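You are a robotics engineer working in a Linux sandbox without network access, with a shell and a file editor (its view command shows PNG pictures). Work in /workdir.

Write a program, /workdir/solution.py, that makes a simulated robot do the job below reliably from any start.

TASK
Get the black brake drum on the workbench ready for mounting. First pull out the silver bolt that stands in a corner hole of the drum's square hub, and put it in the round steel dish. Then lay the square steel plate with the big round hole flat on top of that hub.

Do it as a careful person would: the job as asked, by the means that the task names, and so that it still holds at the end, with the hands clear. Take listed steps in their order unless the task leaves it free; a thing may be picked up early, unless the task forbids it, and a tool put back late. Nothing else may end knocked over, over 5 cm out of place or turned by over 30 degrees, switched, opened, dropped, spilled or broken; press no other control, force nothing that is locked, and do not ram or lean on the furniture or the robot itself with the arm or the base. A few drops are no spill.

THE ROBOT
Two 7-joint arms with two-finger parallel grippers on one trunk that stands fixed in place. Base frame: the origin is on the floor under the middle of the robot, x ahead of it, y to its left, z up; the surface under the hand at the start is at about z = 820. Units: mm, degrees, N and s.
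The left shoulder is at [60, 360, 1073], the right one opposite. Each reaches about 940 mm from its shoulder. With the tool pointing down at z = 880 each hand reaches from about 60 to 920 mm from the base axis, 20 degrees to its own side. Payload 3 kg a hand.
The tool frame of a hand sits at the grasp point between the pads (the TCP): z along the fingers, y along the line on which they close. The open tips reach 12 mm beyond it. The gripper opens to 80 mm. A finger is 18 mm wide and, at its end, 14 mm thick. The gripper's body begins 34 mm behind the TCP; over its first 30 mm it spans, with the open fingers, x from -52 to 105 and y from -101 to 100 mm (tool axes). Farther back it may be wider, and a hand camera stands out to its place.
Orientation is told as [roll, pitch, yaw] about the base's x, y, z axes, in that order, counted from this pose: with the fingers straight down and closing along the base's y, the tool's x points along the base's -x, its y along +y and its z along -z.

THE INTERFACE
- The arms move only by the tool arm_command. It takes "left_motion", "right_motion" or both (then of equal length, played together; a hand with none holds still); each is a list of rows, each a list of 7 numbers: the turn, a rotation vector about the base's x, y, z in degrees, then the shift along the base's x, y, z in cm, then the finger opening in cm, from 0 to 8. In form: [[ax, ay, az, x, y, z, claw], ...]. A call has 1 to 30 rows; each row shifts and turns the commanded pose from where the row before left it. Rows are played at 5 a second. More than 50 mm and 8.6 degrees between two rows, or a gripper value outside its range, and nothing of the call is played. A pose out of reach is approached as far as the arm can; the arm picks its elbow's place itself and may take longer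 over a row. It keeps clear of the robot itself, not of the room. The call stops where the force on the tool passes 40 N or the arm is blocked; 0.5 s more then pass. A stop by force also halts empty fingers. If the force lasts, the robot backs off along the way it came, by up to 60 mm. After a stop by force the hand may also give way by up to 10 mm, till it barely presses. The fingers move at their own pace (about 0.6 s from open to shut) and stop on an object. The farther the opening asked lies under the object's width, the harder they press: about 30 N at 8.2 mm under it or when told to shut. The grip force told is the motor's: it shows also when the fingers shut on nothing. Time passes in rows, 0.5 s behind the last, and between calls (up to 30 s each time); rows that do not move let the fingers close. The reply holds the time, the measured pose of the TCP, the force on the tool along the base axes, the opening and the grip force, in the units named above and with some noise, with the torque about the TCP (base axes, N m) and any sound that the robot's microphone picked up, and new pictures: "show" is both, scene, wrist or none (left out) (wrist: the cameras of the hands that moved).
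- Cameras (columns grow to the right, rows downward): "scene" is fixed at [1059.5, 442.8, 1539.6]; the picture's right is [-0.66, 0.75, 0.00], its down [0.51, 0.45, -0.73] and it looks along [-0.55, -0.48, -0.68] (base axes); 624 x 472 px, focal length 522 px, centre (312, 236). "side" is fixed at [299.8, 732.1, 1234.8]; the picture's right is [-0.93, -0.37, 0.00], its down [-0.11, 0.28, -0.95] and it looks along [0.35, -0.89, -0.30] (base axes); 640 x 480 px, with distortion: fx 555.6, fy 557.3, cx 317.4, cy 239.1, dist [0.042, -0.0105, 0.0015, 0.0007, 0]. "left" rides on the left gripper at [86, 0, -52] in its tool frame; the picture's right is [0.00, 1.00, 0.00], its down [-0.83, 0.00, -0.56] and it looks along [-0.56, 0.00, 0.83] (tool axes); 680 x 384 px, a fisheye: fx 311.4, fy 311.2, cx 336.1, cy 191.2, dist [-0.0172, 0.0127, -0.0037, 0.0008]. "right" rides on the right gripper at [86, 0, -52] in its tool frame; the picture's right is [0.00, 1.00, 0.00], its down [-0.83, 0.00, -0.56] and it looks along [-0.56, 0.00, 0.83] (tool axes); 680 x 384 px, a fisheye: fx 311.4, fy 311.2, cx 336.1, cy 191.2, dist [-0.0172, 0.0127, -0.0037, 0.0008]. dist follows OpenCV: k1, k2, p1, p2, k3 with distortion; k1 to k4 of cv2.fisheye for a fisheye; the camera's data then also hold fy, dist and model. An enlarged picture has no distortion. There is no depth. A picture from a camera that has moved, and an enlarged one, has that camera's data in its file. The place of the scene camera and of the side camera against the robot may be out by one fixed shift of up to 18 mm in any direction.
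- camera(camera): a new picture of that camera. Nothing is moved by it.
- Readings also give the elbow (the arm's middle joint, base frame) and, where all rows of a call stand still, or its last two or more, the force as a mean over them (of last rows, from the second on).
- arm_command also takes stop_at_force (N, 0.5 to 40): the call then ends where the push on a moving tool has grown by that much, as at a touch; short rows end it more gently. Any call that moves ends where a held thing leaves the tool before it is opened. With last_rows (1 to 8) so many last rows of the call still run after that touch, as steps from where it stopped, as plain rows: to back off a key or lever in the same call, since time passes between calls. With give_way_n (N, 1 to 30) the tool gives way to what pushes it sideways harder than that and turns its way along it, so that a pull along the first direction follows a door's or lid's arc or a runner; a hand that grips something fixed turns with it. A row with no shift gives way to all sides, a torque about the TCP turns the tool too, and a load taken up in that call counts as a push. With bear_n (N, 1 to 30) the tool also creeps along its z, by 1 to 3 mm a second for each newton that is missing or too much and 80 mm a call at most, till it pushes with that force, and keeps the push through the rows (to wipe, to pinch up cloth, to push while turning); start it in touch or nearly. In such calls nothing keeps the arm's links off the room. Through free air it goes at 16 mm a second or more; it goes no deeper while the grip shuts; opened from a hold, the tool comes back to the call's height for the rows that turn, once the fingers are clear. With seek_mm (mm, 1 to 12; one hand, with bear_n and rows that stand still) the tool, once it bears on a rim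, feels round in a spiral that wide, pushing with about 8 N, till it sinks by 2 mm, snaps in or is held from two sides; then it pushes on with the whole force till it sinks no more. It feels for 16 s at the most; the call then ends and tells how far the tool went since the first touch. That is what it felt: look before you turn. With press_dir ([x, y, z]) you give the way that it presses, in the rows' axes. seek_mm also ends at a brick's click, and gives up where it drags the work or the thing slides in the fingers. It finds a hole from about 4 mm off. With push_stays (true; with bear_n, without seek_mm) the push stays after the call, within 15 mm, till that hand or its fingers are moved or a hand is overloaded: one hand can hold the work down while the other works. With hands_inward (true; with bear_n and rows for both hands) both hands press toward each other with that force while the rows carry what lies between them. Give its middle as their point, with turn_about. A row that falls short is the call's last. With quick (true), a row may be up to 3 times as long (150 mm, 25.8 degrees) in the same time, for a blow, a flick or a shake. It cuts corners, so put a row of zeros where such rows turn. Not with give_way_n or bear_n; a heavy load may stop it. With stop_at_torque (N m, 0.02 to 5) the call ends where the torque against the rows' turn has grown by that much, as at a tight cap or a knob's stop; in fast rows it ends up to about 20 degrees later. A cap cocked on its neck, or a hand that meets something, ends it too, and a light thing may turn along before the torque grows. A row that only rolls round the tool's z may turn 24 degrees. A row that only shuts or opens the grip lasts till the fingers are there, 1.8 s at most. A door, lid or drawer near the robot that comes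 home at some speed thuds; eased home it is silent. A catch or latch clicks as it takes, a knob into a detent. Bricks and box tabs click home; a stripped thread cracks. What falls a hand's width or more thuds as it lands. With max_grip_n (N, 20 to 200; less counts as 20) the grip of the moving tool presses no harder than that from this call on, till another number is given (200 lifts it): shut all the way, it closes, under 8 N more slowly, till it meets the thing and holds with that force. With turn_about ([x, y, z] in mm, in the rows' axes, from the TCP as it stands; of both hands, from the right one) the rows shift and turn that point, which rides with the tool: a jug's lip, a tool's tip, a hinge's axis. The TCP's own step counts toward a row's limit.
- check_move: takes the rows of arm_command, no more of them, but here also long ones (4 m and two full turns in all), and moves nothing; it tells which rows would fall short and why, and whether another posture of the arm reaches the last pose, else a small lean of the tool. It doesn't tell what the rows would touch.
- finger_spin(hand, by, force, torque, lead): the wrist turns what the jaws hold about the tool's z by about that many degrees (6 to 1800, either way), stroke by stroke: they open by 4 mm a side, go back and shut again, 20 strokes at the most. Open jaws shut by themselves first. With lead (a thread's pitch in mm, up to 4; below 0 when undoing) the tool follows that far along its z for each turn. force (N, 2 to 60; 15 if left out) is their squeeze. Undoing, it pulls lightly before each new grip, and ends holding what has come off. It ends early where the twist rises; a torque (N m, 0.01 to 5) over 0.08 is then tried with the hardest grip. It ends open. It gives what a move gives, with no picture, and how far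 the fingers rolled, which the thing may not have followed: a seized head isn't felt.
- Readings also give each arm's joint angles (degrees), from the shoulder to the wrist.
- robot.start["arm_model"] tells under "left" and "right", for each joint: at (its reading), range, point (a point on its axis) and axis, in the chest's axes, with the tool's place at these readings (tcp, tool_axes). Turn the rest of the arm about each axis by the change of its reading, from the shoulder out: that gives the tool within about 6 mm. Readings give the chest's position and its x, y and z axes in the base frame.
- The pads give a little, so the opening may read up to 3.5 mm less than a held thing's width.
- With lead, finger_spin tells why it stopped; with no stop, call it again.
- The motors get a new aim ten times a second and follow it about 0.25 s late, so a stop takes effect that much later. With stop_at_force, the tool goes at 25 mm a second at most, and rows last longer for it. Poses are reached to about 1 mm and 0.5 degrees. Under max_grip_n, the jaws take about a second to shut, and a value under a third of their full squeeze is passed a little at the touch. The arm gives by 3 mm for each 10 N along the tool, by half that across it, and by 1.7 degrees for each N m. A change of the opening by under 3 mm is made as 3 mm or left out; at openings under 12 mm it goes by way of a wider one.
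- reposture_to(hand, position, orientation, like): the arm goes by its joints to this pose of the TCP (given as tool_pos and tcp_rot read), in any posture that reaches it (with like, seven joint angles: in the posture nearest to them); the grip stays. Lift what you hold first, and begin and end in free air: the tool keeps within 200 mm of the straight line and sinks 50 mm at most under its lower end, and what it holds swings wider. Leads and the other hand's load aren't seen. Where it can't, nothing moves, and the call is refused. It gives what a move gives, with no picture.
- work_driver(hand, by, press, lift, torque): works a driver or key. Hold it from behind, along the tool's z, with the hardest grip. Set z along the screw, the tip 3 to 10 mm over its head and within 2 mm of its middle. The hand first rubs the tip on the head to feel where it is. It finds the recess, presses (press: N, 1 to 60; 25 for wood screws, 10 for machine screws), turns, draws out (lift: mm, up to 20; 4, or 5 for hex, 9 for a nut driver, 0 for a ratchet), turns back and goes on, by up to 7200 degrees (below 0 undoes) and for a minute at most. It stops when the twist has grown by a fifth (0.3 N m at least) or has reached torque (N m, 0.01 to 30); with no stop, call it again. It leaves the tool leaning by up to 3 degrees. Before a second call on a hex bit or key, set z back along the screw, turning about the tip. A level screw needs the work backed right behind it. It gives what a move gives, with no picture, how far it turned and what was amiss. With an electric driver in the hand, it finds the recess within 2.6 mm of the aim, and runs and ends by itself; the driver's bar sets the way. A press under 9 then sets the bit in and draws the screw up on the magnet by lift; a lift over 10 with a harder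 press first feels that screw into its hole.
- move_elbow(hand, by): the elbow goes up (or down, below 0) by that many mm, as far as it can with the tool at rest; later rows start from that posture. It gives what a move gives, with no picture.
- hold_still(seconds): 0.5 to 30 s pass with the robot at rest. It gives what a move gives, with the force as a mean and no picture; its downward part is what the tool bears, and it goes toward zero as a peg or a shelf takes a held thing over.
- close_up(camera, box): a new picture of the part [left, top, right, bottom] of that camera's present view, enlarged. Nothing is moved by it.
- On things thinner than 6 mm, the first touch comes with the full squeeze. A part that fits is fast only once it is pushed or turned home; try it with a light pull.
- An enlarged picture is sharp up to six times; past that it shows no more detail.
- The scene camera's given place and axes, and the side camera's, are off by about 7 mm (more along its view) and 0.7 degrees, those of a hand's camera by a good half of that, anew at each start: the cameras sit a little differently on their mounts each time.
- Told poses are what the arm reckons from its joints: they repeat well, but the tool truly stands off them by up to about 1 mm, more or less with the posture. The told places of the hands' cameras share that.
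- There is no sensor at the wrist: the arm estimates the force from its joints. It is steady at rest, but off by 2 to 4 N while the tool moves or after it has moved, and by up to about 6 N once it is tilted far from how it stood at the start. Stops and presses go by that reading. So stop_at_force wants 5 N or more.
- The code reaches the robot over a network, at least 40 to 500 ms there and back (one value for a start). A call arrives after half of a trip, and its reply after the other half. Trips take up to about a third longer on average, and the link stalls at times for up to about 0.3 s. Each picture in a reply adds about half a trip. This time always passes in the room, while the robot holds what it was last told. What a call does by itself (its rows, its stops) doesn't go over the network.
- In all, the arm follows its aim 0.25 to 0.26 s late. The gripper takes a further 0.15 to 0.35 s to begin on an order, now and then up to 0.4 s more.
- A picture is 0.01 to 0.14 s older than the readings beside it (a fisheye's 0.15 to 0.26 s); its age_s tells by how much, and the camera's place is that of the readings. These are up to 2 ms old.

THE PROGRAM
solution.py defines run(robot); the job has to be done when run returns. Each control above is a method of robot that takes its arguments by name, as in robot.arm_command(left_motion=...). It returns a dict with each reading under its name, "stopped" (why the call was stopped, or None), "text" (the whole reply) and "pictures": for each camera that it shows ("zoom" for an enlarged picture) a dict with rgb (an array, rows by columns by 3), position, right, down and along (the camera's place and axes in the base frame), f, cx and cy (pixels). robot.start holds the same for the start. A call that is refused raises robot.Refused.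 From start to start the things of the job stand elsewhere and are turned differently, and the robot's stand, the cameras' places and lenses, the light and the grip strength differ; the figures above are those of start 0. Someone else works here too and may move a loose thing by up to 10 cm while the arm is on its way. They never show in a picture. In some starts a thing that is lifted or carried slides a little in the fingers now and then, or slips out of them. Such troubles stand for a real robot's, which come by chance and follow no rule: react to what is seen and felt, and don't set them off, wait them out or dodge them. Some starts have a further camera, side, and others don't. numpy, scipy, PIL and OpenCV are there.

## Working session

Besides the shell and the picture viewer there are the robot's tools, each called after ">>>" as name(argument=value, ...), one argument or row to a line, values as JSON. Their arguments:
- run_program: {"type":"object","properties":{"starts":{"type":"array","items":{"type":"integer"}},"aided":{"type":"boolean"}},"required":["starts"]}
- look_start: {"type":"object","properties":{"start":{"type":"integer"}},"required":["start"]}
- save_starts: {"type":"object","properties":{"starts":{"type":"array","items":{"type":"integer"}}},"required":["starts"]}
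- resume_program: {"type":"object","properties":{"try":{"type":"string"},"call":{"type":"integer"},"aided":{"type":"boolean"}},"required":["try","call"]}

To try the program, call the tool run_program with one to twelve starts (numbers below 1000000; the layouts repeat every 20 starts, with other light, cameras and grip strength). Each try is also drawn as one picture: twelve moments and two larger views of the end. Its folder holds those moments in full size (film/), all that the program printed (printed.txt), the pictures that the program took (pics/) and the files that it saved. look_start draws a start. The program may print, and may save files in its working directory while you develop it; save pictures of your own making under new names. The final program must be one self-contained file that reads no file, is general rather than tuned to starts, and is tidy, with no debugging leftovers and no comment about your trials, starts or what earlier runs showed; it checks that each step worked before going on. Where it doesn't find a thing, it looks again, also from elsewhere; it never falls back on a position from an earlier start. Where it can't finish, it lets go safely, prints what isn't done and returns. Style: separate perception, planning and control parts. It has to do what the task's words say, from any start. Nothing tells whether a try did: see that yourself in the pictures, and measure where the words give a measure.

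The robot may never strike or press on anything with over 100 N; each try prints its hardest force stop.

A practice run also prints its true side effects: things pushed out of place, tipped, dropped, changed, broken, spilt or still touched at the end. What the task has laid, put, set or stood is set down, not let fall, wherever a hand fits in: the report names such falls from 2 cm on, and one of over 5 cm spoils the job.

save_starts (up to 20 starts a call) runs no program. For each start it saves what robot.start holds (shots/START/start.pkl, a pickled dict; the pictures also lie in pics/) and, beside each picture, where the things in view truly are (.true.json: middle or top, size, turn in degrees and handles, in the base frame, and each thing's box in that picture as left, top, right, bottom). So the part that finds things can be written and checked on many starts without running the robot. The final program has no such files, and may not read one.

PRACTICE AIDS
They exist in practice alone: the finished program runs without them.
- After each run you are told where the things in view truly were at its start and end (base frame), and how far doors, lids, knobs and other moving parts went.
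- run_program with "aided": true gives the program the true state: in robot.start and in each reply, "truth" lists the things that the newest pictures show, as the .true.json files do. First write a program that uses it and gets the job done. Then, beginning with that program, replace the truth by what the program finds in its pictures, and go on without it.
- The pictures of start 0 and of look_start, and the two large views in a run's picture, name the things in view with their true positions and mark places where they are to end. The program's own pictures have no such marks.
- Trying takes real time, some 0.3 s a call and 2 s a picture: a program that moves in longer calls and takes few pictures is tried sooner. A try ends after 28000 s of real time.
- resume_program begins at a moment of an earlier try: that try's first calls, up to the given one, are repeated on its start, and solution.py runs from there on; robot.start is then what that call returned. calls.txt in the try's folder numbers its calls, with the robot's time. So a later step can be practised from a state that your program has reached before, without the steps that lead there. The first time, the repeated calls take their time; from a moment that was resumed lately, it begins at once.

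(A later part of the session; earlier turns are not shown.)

```bash
cd /workdir && ls && wc -l src/* && cat src/e_job.py
```

```text
D.pkl
I19.pkl
I21.pkl
R25.pkl
__pycache__
build.sh
ds.py
ed.py
geo.py
h.py
lg.py
mont.py
o.txt
pics
runs
shots
solution.py
src
src_v5
src_v6
src_v7
start0
t1.py
t10.py
t11.py
t12.py
t13.py
t14.py
t14_new.py
t15.py
t16.py
t17.py
t18.py
t19.py
t2.py
t20.py
t21.py
t22.py
t23.py
t24.py
t25.py
t26.py
t27.py
t28.py
t29.py
t3.py
t30.py
t31.py
t32.py
t33.py
t4.py
t5.py
t6.py
t7.py
t8.py
t9.py
tab.py
v
v5_solution.py
v6_solution.py
v7_solution.py
x1.py
x2.py
xlib.py
   158 src/a_head.py
   176 src/b1_see.py
   230 src/b2_fit.py
   117 src/b3_bolt.py
   524 src/c_plan.py
   174 src/d_ctl.py
   681 src/e_job.py
   108 src/x_aided.py
    10 src/x_caught.py
    28 src/x_dev.py
     5 src/x_dev2.py
    30 src/x_drop.py
     1 src/x_few.py
    76 src/x_gather.py
     3 src/x_leave.py
     8 src/x_off.py
    24 src/x_probe.py
   115 src/x_pull.py
    15 src/x_quiet.py
     9 src/x_resume.py
    22 src/x_score.py
    13 src/x_slow.py
    17 src/x_survey.py
    20 src/x_thread.py
    21 src/x_trace.py
    21 src/x_under.py
    20 src/x_unwind.py
    42 src/x_wall.py
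  2668 total
class Cell:
    """The robot at its bench: it gets the arms about, and keeps what is known of the things up to date."""

    def __init__(self, robot):
        self.robot = robot
        self.arms = [Arm(robot, side) for side in SIDES]
        self.world = World()
        self.ruled_out = []         # (part, place) where a close look did not show that part

    def way(self, arm, goals, then=lambda goal: [], load=()):
        """Waypoints to the first of the goals that the arm can reach, and can go on from as `then` tells; or None."""
        for goal in goals[:12]:
            waypoints = route(arm.reach, self.world, arm.aim, goal, load)
            if arm.can_pass(waypoints + then(goal)):
                return waypoints
        return self.way(arm, goals, then) if goals and not load and self.unwind(arm, goals[0].pos) else None

    def unwind(self, arm, point):
        """Brings an arm that is wound up into an easy posture, high up on its way to a point. Tells whether it did."""
        for start in (arm.aim, arm.reach.drawn_in(arm.aim)) if arm.is_wound_up else ():
            waypoints = route(arm.reach, self.world, arm.aim, start.at_height(max(start.pos[2], FREE_AIR)))
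            if arm.can_pass(waypoints):
                arm.move(waypoints, arm.pace)
                arm.reposture(arm.reach.drawn_in(Pose(point, arm.reach.direction(point))).at_height(FREE_AIR))
                return not arm.is_wound_up
        return False

    def go(self, arm, goals, *options, **named):
        """Follows the way to one of the goals, and returns that goal."""
        waypoints = self.way(arm, goals, *options, **named)
        if waypoints is None:
            raise Trouble(f"the {arm.side} arm has no way to where it is needed")
        arm.move(waypoints, arm.pace)
        return waypoints[-1]

    def views_from(self, arm, choices):
        """Views of the hand camera: one from each list of poses in which the arm can reach any."""
        for goals in choices:
            waypoints = self.way(arm, goals)
            if waypoints:
                arm.move(waypoints, arm.pace)
                yield arm.view()

    def hover(self, arm, goals, then=lambda goal: [], load=()):
        """Goes to over the first of the goals that the arm can reach; returns that goal."""
        def onward(above):
            return [above.raised(-HOVER), *then(above.raised(-HOVER))]

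        return self.go(arm, [goal.raised(HOVER) for goal in goals], onward, load).raised(-HOVER)

    def park(self, *arms):
        for arm in arms:
            if span(arm.aim.pos, arm.reach.rest.pos) > 10:
                self.go(arm, [arm.reach.rest])

    def engage(self, arm):
        self.park(*(other for other in self.arms if other is not arm))

    def fixed_view(self, camera="scene"):
        self.park(*self.arms)
        return View.of(self.robot.camera(camera=camera)["pictures"][camera])

    def overviews(self):
        """Views of the whole bench: from the fixed cameras first, then from the hands."""
        for camera in ("scene", "side"):
            if camera in self.robot.start["pictures"]:
                yield self.fixed_view(camera)
        for arm in self.arms:
            self.engage(arm)
            yield from self.views_from(arm, ([pose] for pose in arm.reach.lookouts()))

    def seek(self, *parts):
        """Finds roughly those of the parts whose place is not known."""
        missing = [part for part in parts if getattr(self.world, part.name) is None]
        views = self.overviews()
        while missing:
            view = next(views, None)
            if view is None:
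                self.ruled_out.clear()
                raise Trouble(f"the {missing[0].name} is nowhere to be seen")
            for part in list(missing):
                avoided = [place for other, place in self.ruled_out if other is part]
                avoided += [self.world.drum] if self.world.drum is not None else []
                for place in rough_places(view, part, BENCH_Z):
                    if all(span(place.pos, other.pos) > 60 for other in avoided):
                        setattr(self.world, part.name, place)
                        missing.remove(part)
                        break

    def sight(self, arm, part):
        """Finds a part in a new picture from where the hand is. Returns that view, and how far the part has moved."""
        known = getattr(self.world, part.name)
        picture = arm.picture()
        place = arm.eye.find(picture, part, known.pos, 130)
        if place is None:
            return arm.eye.view(picture), np.inf
        place = place.turned(180) if abs(wrap(place.yaw - known.yaw)) > 90 else place
        setattr(self.world, part.name, place)
        return arm.eye.view(picture), span(place.pos, known.pos) + abs(wrap(place.yaw - known.yaw))

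    def examine(self, arm, part, windings, **framing):
        """Looks at a part from several sides, following it if it is not where it was; returns the views."""
        views = []
        for winding in (*windings, windings[0], -windings[0] + 30):
            known = getattr(self.world, part.name)
            self.go(arm, look_poses(arm.reach, self.world, known.above(part.top), winding, **framing))
            view, shift = self.sight(arm, part)
            views = [*views, view] if shift < 25 else [view] if shift < 60 else []
            if len(views) == len(windings):
                return views
        if views:
            return views
        self.ruled_out.append((part, known))
        setattr(self.world, part.name, None)
        raise Trouble(f"the {part.name} is not where it was thought to be")

    def confirm(self, arm, part):
        """Updates the place of a part from where the hand hovers; returns its small shift.

        Where too little of the part is in the picture to measure it, the piece that shows has to be in its place.
        """
        known = getattr(self.world, part.name)
        view, shift = self.sight(arm, part)
        cut_off = np.isinf(shift) and share_shown(view, part.outline, known) < 0.85
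        if shift > 10 and not (cut_off and has_stayed(view, part.rough_outline, known)):
            raise Trouble(f"the {part.name} is not seen in its place")
        return getattr(self.world, part.name).pos - known.pos

    def chart_bench(self, unfit_spots=()):
        """Charts the bare bench from the scene camera, set right by the drum, whose place a hand has measured."""
        self.seek(PLATE)
        world, view = self.world, self.fixed_view()
        plate, drum = rough_place_near(view, PLATE, world.plate), rough_place_near(view, DRUM, world.drum)
        if plate:
            chart = bench_chart(view, plate)
            shift = world.drum.pos - drum.pos if drum else world.plate.pos - plate.pos
            world.bench = Chart(chart.grid + shift, chart.taken)
        if world.bench:
            world.bench = world.bench.blocked([world.dish.pos, *unfit_spots], DISH_RADIUS)

    def slide_drum(self, arm, shifts):
        """Takes the drum by its boss, and slides it by the first of the shifts that the arm can make."""
        world = self.world
        shift = next((shift for shift in shifts if ranked(boss_grasps(arm.reach, world, shift))), None)
        if shift is None:
            raise Trouble("there is no way to slide the drum")
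        arm.grip(BOSS_OPENING)
        grasp = self.hover(arm, ranked(boss_grasps(arm.reach, world, shift)), lambda grasp: [grasp.shifted(shift)])
        grasp = grasp.shifted(self.confirm(arm, DRUM))
        if arm.feel(grasp):
            raise Trouble("the fingers met something beside the boss")
        arm.grip(0)
        arm.feel(grasp.shifted(shift), DRUM_FORCE)
        world.drum = replace(world.drum, pos=world.drum.pos + (arm.pos - grasp.pos) * (1, 1, 0))
        arm.play([arm.measured(grasp.yaw)])
        arm.grip(80)
        arm.rise()
        self.examine(arm, DRUM, (55, -55))

    def filled_holes(self, arm, expected):
        """Looks at the drum, and tells which corner holes of its hub are not seen to be empty.

        If those are more than expected, it also looks from higher up, since the boss may have hidden one.
        """
        empty = np.zeros(len(CORNER_HOLES), bool)
        for windings, framing in (((55, -55), {}), ((90, -90), {"height": 170, "angle": 24})):
            for view in self.examine(arm, DRUM, windings, **framing):
                empty |= open_holes(view, self.world.drum)
            if np.sum(~empty) <= expected:
                break
        return CORNER_HOLES[~empty]


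# ======================================================================================
# The job
# ======================================================================================

ATTEMPTS = 10
HARMLESS_FALL = 30.0


class BoltStep:
    """Brings the bolt from its hole in the hub into the dish."""

    def __init__(self, cell):
        self.cell, self.world = cell, cell.world
        self.lead = self.arm = None     # the arm that is best placed for this step, and the one at work
        self.survey = []            # (pose of the hand or None, view), from while the bolt's place was known
        self.loosened = self.delivered = False
        self.came_down = False      # whether the bolt last left the hand low in the dish
        self.tries_in_dish = 5      # left for taking up a bolt that fell into the dish
        self.drum_home = None       # where the drum belongs, once it has been slid off a dropped bolt

    @property
    def goal(self):
        return "the drum is not back in its place" if self.delivered else "the bolt is not in the dish"

    def attempt(self):
        self.cell.seek(DRUM, DISH)
        self.lead = self.lead or min(self.cell.arms, key=lambda arm: max(
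            span(arm.reach.shoulder, self.world.drum.pos) + 30, span(arm.reach.shoulder, self.world.dish.pos)))
        if not self.delivered:
            self.deliver()
        if self.drum_home is not None:
            self.put_drum_back()

    def deliver(self):
        if not (self.arm and self.arm.holds):
            lost_at = (self.arm or self.lead).last_held_at
            self.use(self.lead)
            self.arm.grip(80)
            if self.loosened:
                self.retrieve(lost_at)
            else:
                self.take_from_hub()
        if self.arm.holds:
            self.lay_in_dish()
        self.delivered = True

    def use(self, arm):
        self.arm = arm
        self.cell.engage(arm)

    def take_from_hub(self):
        scene = self.cell.fixed_view()
        holes = self.cell.filled_holes(self.arm, 1)
        if len(holes) != 1:
            raise Trouble(f"{len(holes)} holes of the hub look filled")
        head = self.world.drum.to_base((*holes[0], BOLT_TOP))
        self.take_survey(scene, head + box_points((-11, 11), (-11, 11), (2, HUB_TOP - BOLT_TOP)))
        self.pull(head)

    def take_survey(self, scene, bolt_space):
        """Keeps pictures of the drum and of the way to the dish, so that a dropped bolt would show as a change."""
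        arm, world = self.arm, self.world
        way = world.dish.pos - world.drum.pos
        between = world.drum.pos + way / 2 + 30 * heading(bearing(way))
        foot = world.drum.pos + (DRUM_RADIUS - 20) * heading(bearing(way))
        inward = wrap(bearing(-way) - arm.reach.direction(foot) - np.mean(WINDING[arm.side])) + np.mean(WINDING[arm.side])
        hub = world.drum.above(HUB_TOP)
        choices = (look_poses(arm.reach, world, *look) for look in (
            (hub, -55, 180, 24), (hub, 55, 180, 24), (between, 70, 240, 24), (between, -70, 240, 24), (foot, inward, 90, 52)))
        views = [(None, scene)] + [(arm.aim, view) for view in self.cell.views_from(arm, choices)]
        world.drum = by_label([view for _, view in views[1:]], world.drum)
        self.survey = [(pose, view.without(bolt_space) if pose else view) for pose, view in views]

    def pull(self, head):
        """Draws the bolt out of its hole; `head` is the place of its top."""
        arm, world = self.arm, self.world
        on_drum = world.drum.to_own(head)
        arm.grip(0)
        grasp = self.cell.hover(arm, ranked(bolt_grasps(arm.reach, world, head)),
                                lambda grasp: [grasp.raised(THREAD_START).swung(head, UNSCREW).raised(HOVER)])
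        self.cell.confirm(arm, DRUM)
        grasp, head = grasp.shifted(world.drum.to_base(on_drum) - head), world.drum.to_base(on_drum)

        touch = touch_pose(grasp, head)
        arm.move([touch.raised(25)], SLOW)
        touched = arm.feel(touch.raised(-OVERRUN))
        standing = arm.pos[2] - touch.pos[2]
        if not touched or not has_stayed(arm.view(), DRUM.rough_outline, world.drum):
            raise Trouble("the bolt's head was not felt where it was seen")
        arm.move([grasp.raised(standing + BOLT_HEAD + 3)], SLOW)
        arm.grip(BOLT_OPENING)
        if arm.feel(grasp.raised(standing)):
            raise Trouble("the fingers met something beside the bolt")
        arm.settle(grasp.raised(standing))
        arm.grip(0)
        if not 11 < arm.width < 18.5:
            raise Trouble(f"the fingers shut to {arm.width:.0f} mm, not on the bolt's head")
        bolt = Place(head + (standing - BOLT_LENGTH / 2) * UP).seen_from(arm)
        self.loosened = True
        self.unscrew(grasp.raised(standing + (THREAD_START if standing < THREAD_START / 2 else 0)), head)
        self.lift(bolt, grasp.pos[2] + HOVER)

    def unscrew(self, at_thread, head):
        """Draws the bolt up to where its thread catches, and frees it by turning anticlockwise under a light pull."""
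        arm = self.arm
        arm.feel(at_thread, PULL_FORCE, 0.25)
        for _ in range(3):
            pulling = arm.aim.at_height(arm.pos[2] + PRELOAD)
            arm.play([pulling.swung(head, UNSCREW / 3 * share) for share in (0, 0, *np.linspace(0, 1, 15))])
< truncated lines 377-436 >
...ose])
            pairs.append((before, self.arm.view() if pose else self.cell.fixed_view()))
        return pairs

    def inspect(self, spot, changes=None):
        """Looks at a spot from all round, and returns the likeliest place of the bolt there.

        It looks from above first, and if that leaves a doubt, also at a slant.
        """
        arm, world = self.arm, self.world
        all_round, views, bolt = np.linspace(*WINDING[arm.side], 9), [], Place(spot)
        for windings, framing in ((all_round[1::2], (90, 26)), (all_round[::-2], (70, 44))):
            choices = (look_poses(arm.reach, world, spot, winding, *framing) for winding in windings)
            views += self.cell.views_from(arm, ([p for p in poses if not world.hides(spot, p)] for poses in choices))
            if len(views) > 1:
                bolt = fit_bolt(views, spot, world.floors, changes)
                if not BOLT_LIKELY < bolt.score < BOLT_PLAIN:
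                    break
        return bolt

    def chart_dish(self):
        view, = self.cell.examine(self.arm, DISH, (0,), **DISH_FRAMING)
        return dish_chart(view, self.world.dish)

    def choose_grasps(self, bolt, contents):
        """Grasps of the loose bolt, best first, by the arm at work, or else by the other one, which then takes over."""
        for arm in sorted(self.cell.arms, key=lambda arm: arm is not self.arm):
            grasps = ranked(loose_grasps(arm.reach, self.world, bolt, contents))
            if grasps:
                self.use(arm)
            if self.cell.way(arm, [grasp.raised(HOVER) for grasp in grasps], lambda above: [above.raised(-HOVER)]):
                return grasps
        return []

    def uncover(self, bolt):
        """Slides the drum off a bolt that lies at its foot, and returns the bolt's place after that."""
        cell, world = self.cell, self.world
        cell.chart_bench()
        self.use(self.lead)
        if self.drum_home is None:
            self.drum_home = world.drum.pos
        cell.slide_drum(self.arm, ranked(drum_shifts(world, bolt)) if world.bench else [])
        bolt = self.inspect(bolt.pos)
        if bolt.score < BOLT_LIKELY:
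            raise Trouble("the bolt does not show where the drum stood over it")
        self.take_survey(cell.fixed_view(), bolt.to_base(box_points((-11, 11), (-11, 11), (-22, 22))))
        return bolt

    def put_drum_back(self):
        self.use(self.lead)
        self.cell.slide_drum(self.arm, [self.drum_home - self.world.drum.pos])
        if span(self.world.drum.pos, self.drum_home) > 20:
            raise Trouble("the drum did not slide back")

    def straddle(self, grasps):
        """Brings the open fingers down beside the loose bolt; where something is in their way, it tries elsewhere."""
        arm = self.arm
        for tries_left in range(4)[::-1]:
            grasp = self.cell.hover(arm, grasps)
            arm.grip(grasp.opening)
            if arm.feel(grasp.raised(-2)):
                arm.play([arm.aim.raised(1.5)])
            grasps = [other for other in grasps
                      if span(other.pos, grasp.pos) > 8 or abs(wrap(other.yaw - grasp.yaw, 180)) > 40]
            if arm.pos[2] < grasp.pos[2] + 5 or not (grasps and tries_left):
                return grasp
            arm.rise()

    def pick_up(self, bolt, contents):
        grasps = self.choose_grasps(bolt, contents)
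        if not grasps and bolt.pos[2] < BENCH_Z + DRUM_UNDERSIDE and span(bolt.pos, self.world.drum.pos) < DRUM_BERTH:
            bolt = self.uncover(bolt)
            grasps = self.choose_grasps(bolt, contents)
        if not grasps:
            raise Trouble("neither hand can get at the dropped bolt")
        grasp, arm = self.straddle(grasps), self.arm
        arm.grip(0)
        if arm.width < EMPTY:
            raise Trouble("the fingers missed the bolt")
        held = bolt.seen_from(arm)
        if arm.feel(arm.aim.shifted(12 * (bolt.axes[:, 2] if bolt.lean < 55 else UP)), PULL_FORCE):
            raise Trouble("what the fingers hold does not come up")
        self.lift(held, grasp.pos[2] + HOVER)

    def lay_in_dish(self):
        arm, world = self.arm, self.world
        contents = self.chart_dish()
        laying = self.cell.hover(arm, bolt_layings(arm.reach, world, arm.holds, arm.width + RELEASE, contents))
        laying = laying.shifted(self.cell.confirm(arm, DISH))
        arm.feel(laying.raised(-4))
        self.came_down = not arm.holds and arm.last_held_at[2] < laying.pos[2] + HARMLESS_FALL
        self.check_hold()
        if arm.pos[2] > laying.pos[2] + 14 or not has_stayed(arm.view(), DISH.outline, world.dish):
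            raise Trouble("the bolt did not get down into the dish")
        laid_at = np.append(arm.holds.carried_by(arm).pos[:2], BENCH_Z + DISH_FLOOR + FLANGE_RADIUS)
        self.came_down = True
        self.let_go()
        arm.grip(80)
        if not self.is_in_dish(self.inspect(laid_at)):
            raise Trouble("the bolt does not show where it was laid in the dish")

    def let_go(self):
        self.arm.holds = None
        self.arm.grip(self.arm.width + RELEASE)
        self.arm.rise()

    def recover(self):
        """Gets the hand clear after a trouble. It keeps the bolt if that is out of its hole."""
        arm = self.arm
        if arm is None:
            return
        arm.grip(arm.opening)
        if arm.width < EMPTY:
            arm.holds = None
        if not arm.holds and arm.opening == 0:
            arm.grip(arm.width + RELEASE)
        if arm.pos[2] < BENCH_Z + 220:
            arm.rise()

    def give_up(self):
        """Sets a bolt that is still in the hand down on the bench, in front of the drum."""
        arm = self.arm
        if arm and arm.holds:
            self.cell.hover(arm, bench_layings(arm.reach, self.world))
            if arm.feel(arm.aim.at_height(BENCH_Z)):
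                self.let_go()


class PlateStep:
    """Lays the plate on the hub."""
    goal = "the plate does not lie flat on the hub"

    def __init__(self, cell):
        self.cell, self.world = cell, cell.world
        self.arm = None
        self.pick_up = None         # the pose at which the held plate was taken
        self.unfit_spots = []       # where the plate could not be set down
        self.mounted = False

    def attempt(self):
        for _ in range(4):
            if not self.mounted:
                self.cell.seek(DRUM, DISH, PLATE)
                plan = self.choose()
                {"mount": self.mount, "lift": self.shift, "slide": self.slide, "drag": self.drag}[plan.kind](plan)
        if not self.mounted:
            raise Trouble("the plate could not be brought within reach of the hub")
        self.check()

    def choose(self):
        """Plans the next move of the plate, looks at it with the arm that is to make it, and goes over it."""
        cell, world = self.cell, self.world
        cell.chart_bench(self.unfit_spots)
        reaches = [arm.reach for arm in cell.arms]
        for arm in dict.fromkeys(cell.arms[reaches.index(reach)] for reach in handiest(reaches, world)):
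            self.arm = arm
            cell.engage(arm)
            arm.grip(80)
            sees_drum = bool(ranked(mounts(arm.reach, world)))
            if sees_drum and len(cell.filled_holes(arm, 0)):
                raise Trouble("the hub is not bare")
            cell.examine(arm, PLATE, (0,) if sees_drum else (55, -55))
            arm.grip(0)
            plans = [plan for plan in transfers(reaches, world) if plan.reach is arm.reach]
            plans = [plan for plan in plans if sees_drum or plan.kind != "mount"][:15]
            plan = self.approach(plans)
            if not plan and plans and cell.unwind(arm, world.plate.pos):
                plan = self.approach(plans)
            if plan:
                return replace(plan, grasp=plan.grasp.shifted(cell.confirm(arm, PLATE)))
        raise Trouble("neither arm has a way to move the plate")

    def approach(self, plans):
        """Goes over the grasp of the first plan that the arm can carry out, and returns that plan, or None."""
        arm = self.arm
        for plan in plans:
            there = route(arm.reach, self.world, arm.aim, plan.grasp.raised(HOVER))
            lifted = plan.kind in ("mount", "lift")
            onward = route(arm.reach, self.world, there[-1], plan.laying.raised(OVER_BOSS)) if lifted else []
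            if arm.can_pass([*there, plan.grasp, *onward, plan.laying]):
                arm.move(there)
                return plan
        return None

    def enter(self, grasp):
        """Puts the shut fingers into the plate's hole, down to the bench. Returns the grasp, set right by what
        was seen and felt."""
        arm, world = self.arm, self.world
        arm.move([grasp.raised(25)], SLOW)
        lift = PLATE_THICK - spread_depth(grasp.tilt)
        touched = arm.feel(grasp.raised(-lift - OVERRUN))
        plate = sight_held_plate(arm.view(), world.plate)
        if not touched or plate is None or arm.pos[2] > grasp.pos[2] + 4:
            raise Trouble("the fingers did not get into the plate's hole")
        grasp = grasp.shifted((plate.pos - world.plate.pos) * (1, 1, 0)).at_height(arm.pos[2] - 0.6 + lift)
        world.plate = plate.laid_at(BENCH_Z)
        return grasp

    def slide(self, plan):
        """Slides the plate along the bench, with the shut fingers in its hole."""
        arm = self.arm
        grasp = self.enter(plan.grasp).at_height(arm.pos[2] + 2)
        arm.move([grasp], SLOW)
        stuck = arm.feel(plan.laying.at_height(grasp.pos[2]), SLIDE_FORCE, 5.0)
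        self.world.plate = replace(self.world.plate, pos=self.world.plate.pos + (arm.pos - grasp.pos) * (1, 1, 0))
        arm.move([arm.aim.shifted(4 * heading(bearing(grasp.pos - arm.pos)))], SLOW)
        arm.rise()
        if stuck:
            raise Trouble("the plate met something on the bench")

    def drag(self, plan):
        """Draws the plate along the bench, with the finger tips pressed on it."""
        shift = (plan.laying.pos - plan.grasp.pos) * (1, 1, 0)
        self.arm.drag(plan.grasp, shift, DRAG_FORCE)
        self.world.plate = replace(self.world.plate, pos=self.world.plate.pos + shift)

    def lift(self, plan):
        """Lifts the plate on the fingers, spread in its hole."""
        arm = self.arm
        self.pick_up = self.enter(plan.grasp)
        arm.settle(self.pick_up)
        arm.grip(SPREAD)
        if not self.has_hold():
            raise Trouble("the fingers found no hold in the plate's hole")
        arm.holds = self.world.plate.seen_from(arm)
        arm.rise()
        self.check_hold(arm.view())

    def has_hold(self):
        return self.arm.width < SPREAD - 3

    def check_hold(self, view):
        """Sees how the plate hangs on the fingers, and returns the space that it takes up."""
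        arm = self.arm
        plate = sight_held_plate(view, arm.holds.carried_by(arm))
        if plate is None or not self.has_hold():
            raise Trouble("the plate is not seen in the hand")
        arm.holds = plate.seen_from(arm)
        return plate.to_base(PLATE_HULL)

    def shift(self, plan):
        self.lift(plan)
        self.set_down(plan.laying)

    def set_down(self, laying):
        arm = self.arm
        self.cell.hover(arm, [laying], load=[arm.holds.to_base(PLATE_HULL)])
        if not arm.feel(laying.raised(-OVERRUN), SEAT_FORCE) or arm.pos[2] > laying.pos[2] + 12:
            self.unfit_spots.append(laying.pos)
            raise Trouble("the plate did not come down on the bench")
        self.world.plate = arm.holds.carried_by(arm).laid_at(BENCH_Z)
        self.let_go()

    def mount(self, plan):
        def over_boss():
            return min((pose for _, pose in hub_layings(arm.reach, world, arm.holds, arm.aim)),
                       key=lambda pose: abs(pose.yaw - plan.laying.yaw))

        def check_drum():
            view = arm.view()
            if not has_stayed(view.without(self.check_hold(view)), DRUM_EDGE, world.drum):
                raise Trouble("the drum has moved")

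        arm, world = self.arm, self.world
        self.lift(plan)
        self.cell.go(arm, [over_boss().raised(OVER_BOSS)], load=[arm.holds.to_base(PLATE_HULL)])
        check_drum()
        laying = over_boss()
        arm.settle(laying.raised(6))
        if not arm.feel(laying.raised(-PLATE_THICK / 2 - OVERRUN), SEAT_FORCE):
            raise Trouble("the plate did not come down on the boss")
        check_drum()
        self.let_go()
        self.mounted = True

    def let_go(self):
        """Shuts the fingers and draws them out of the hole; spreading them again shows that the plate has stayed."""
        arm = self.arm
        arm.play([arm.aim.raised(1.5)])
        arm.grip(0)
        arm.rise(OVER_BOSS)
        arm.grip(SPREAD)
        if self.has_hold():
            raise Trouble("the plate has not come off the fingers")
        arm.holds = None
        arm.rise()

    def check(self):
        """Sees that the plate lies flat on the hub, round the boss. If it is not on the hub, it has to be sought."""
        arm, world = self.arm, self.world
        seat = world.drum.above(HUB_TOP)
        arm.grip(80)
        on_hub = False
        for view in self.cell.views_from(arm, (look_poses(arm.reach, world, seat, w) for w in (0, 55, -55))):
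            plate, _ = locate(view, PLATE.outline, seat, 30, (0, 6, 12), lean=5.0)
            if plate.score > SURE and plate.lean < 2.5 and span(plate.pos, seat) < 5 and plate.pos[2] < seat[2] + 4:
                return
            on_hub = on_hub or plate.score > SURE
        if not on_hub:
            self.mounted, world.plate = False, None
        raise Trouble("the plate is not seen flat on the hub")

    def recover(self):
        """Gets the hand clear after a trouble. A plate that is still in it goes back to where it was taken."""
        arm = self.arm
        if arm is None:
            return
        if arm.holds and not self.has_hold():
            arm.holds = self.world.plate = None
        if arm.holds:
            self.set_down(self.pick_up)
        elif arm.pos[2] < BENCH_Z + 220:
            arm.rise()

    give_up = recover


def carry_out(step, refusal):
    """Tries a step until it has worked; if it will not, lets go safely. Tells whether it is done."""
    for action in (step.attempt, step.recover) * ATTEMPTS + (step.give_up,):
        try:
            action()
            if action == step.attempt:
                return True
        except (Trouble, refusal) as trouble:
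            print(f"Trouble: {trouble}.")
    return False


def run(robot):
    cell = Cell(robot)
    steps = [BoltStep(cell), PlateStep(cell)]
    while steps and carry_out(steps[0], robot.Refused):
        steps.pop(0)
    for step in steps:
        print(f"Not done: {step.goal}.")
    try:
        cell.park(*cell.arms)
    except (Trouble, robot.Refused) as trouble:
        print(f"The hands are not parked: {trouble}.")
```

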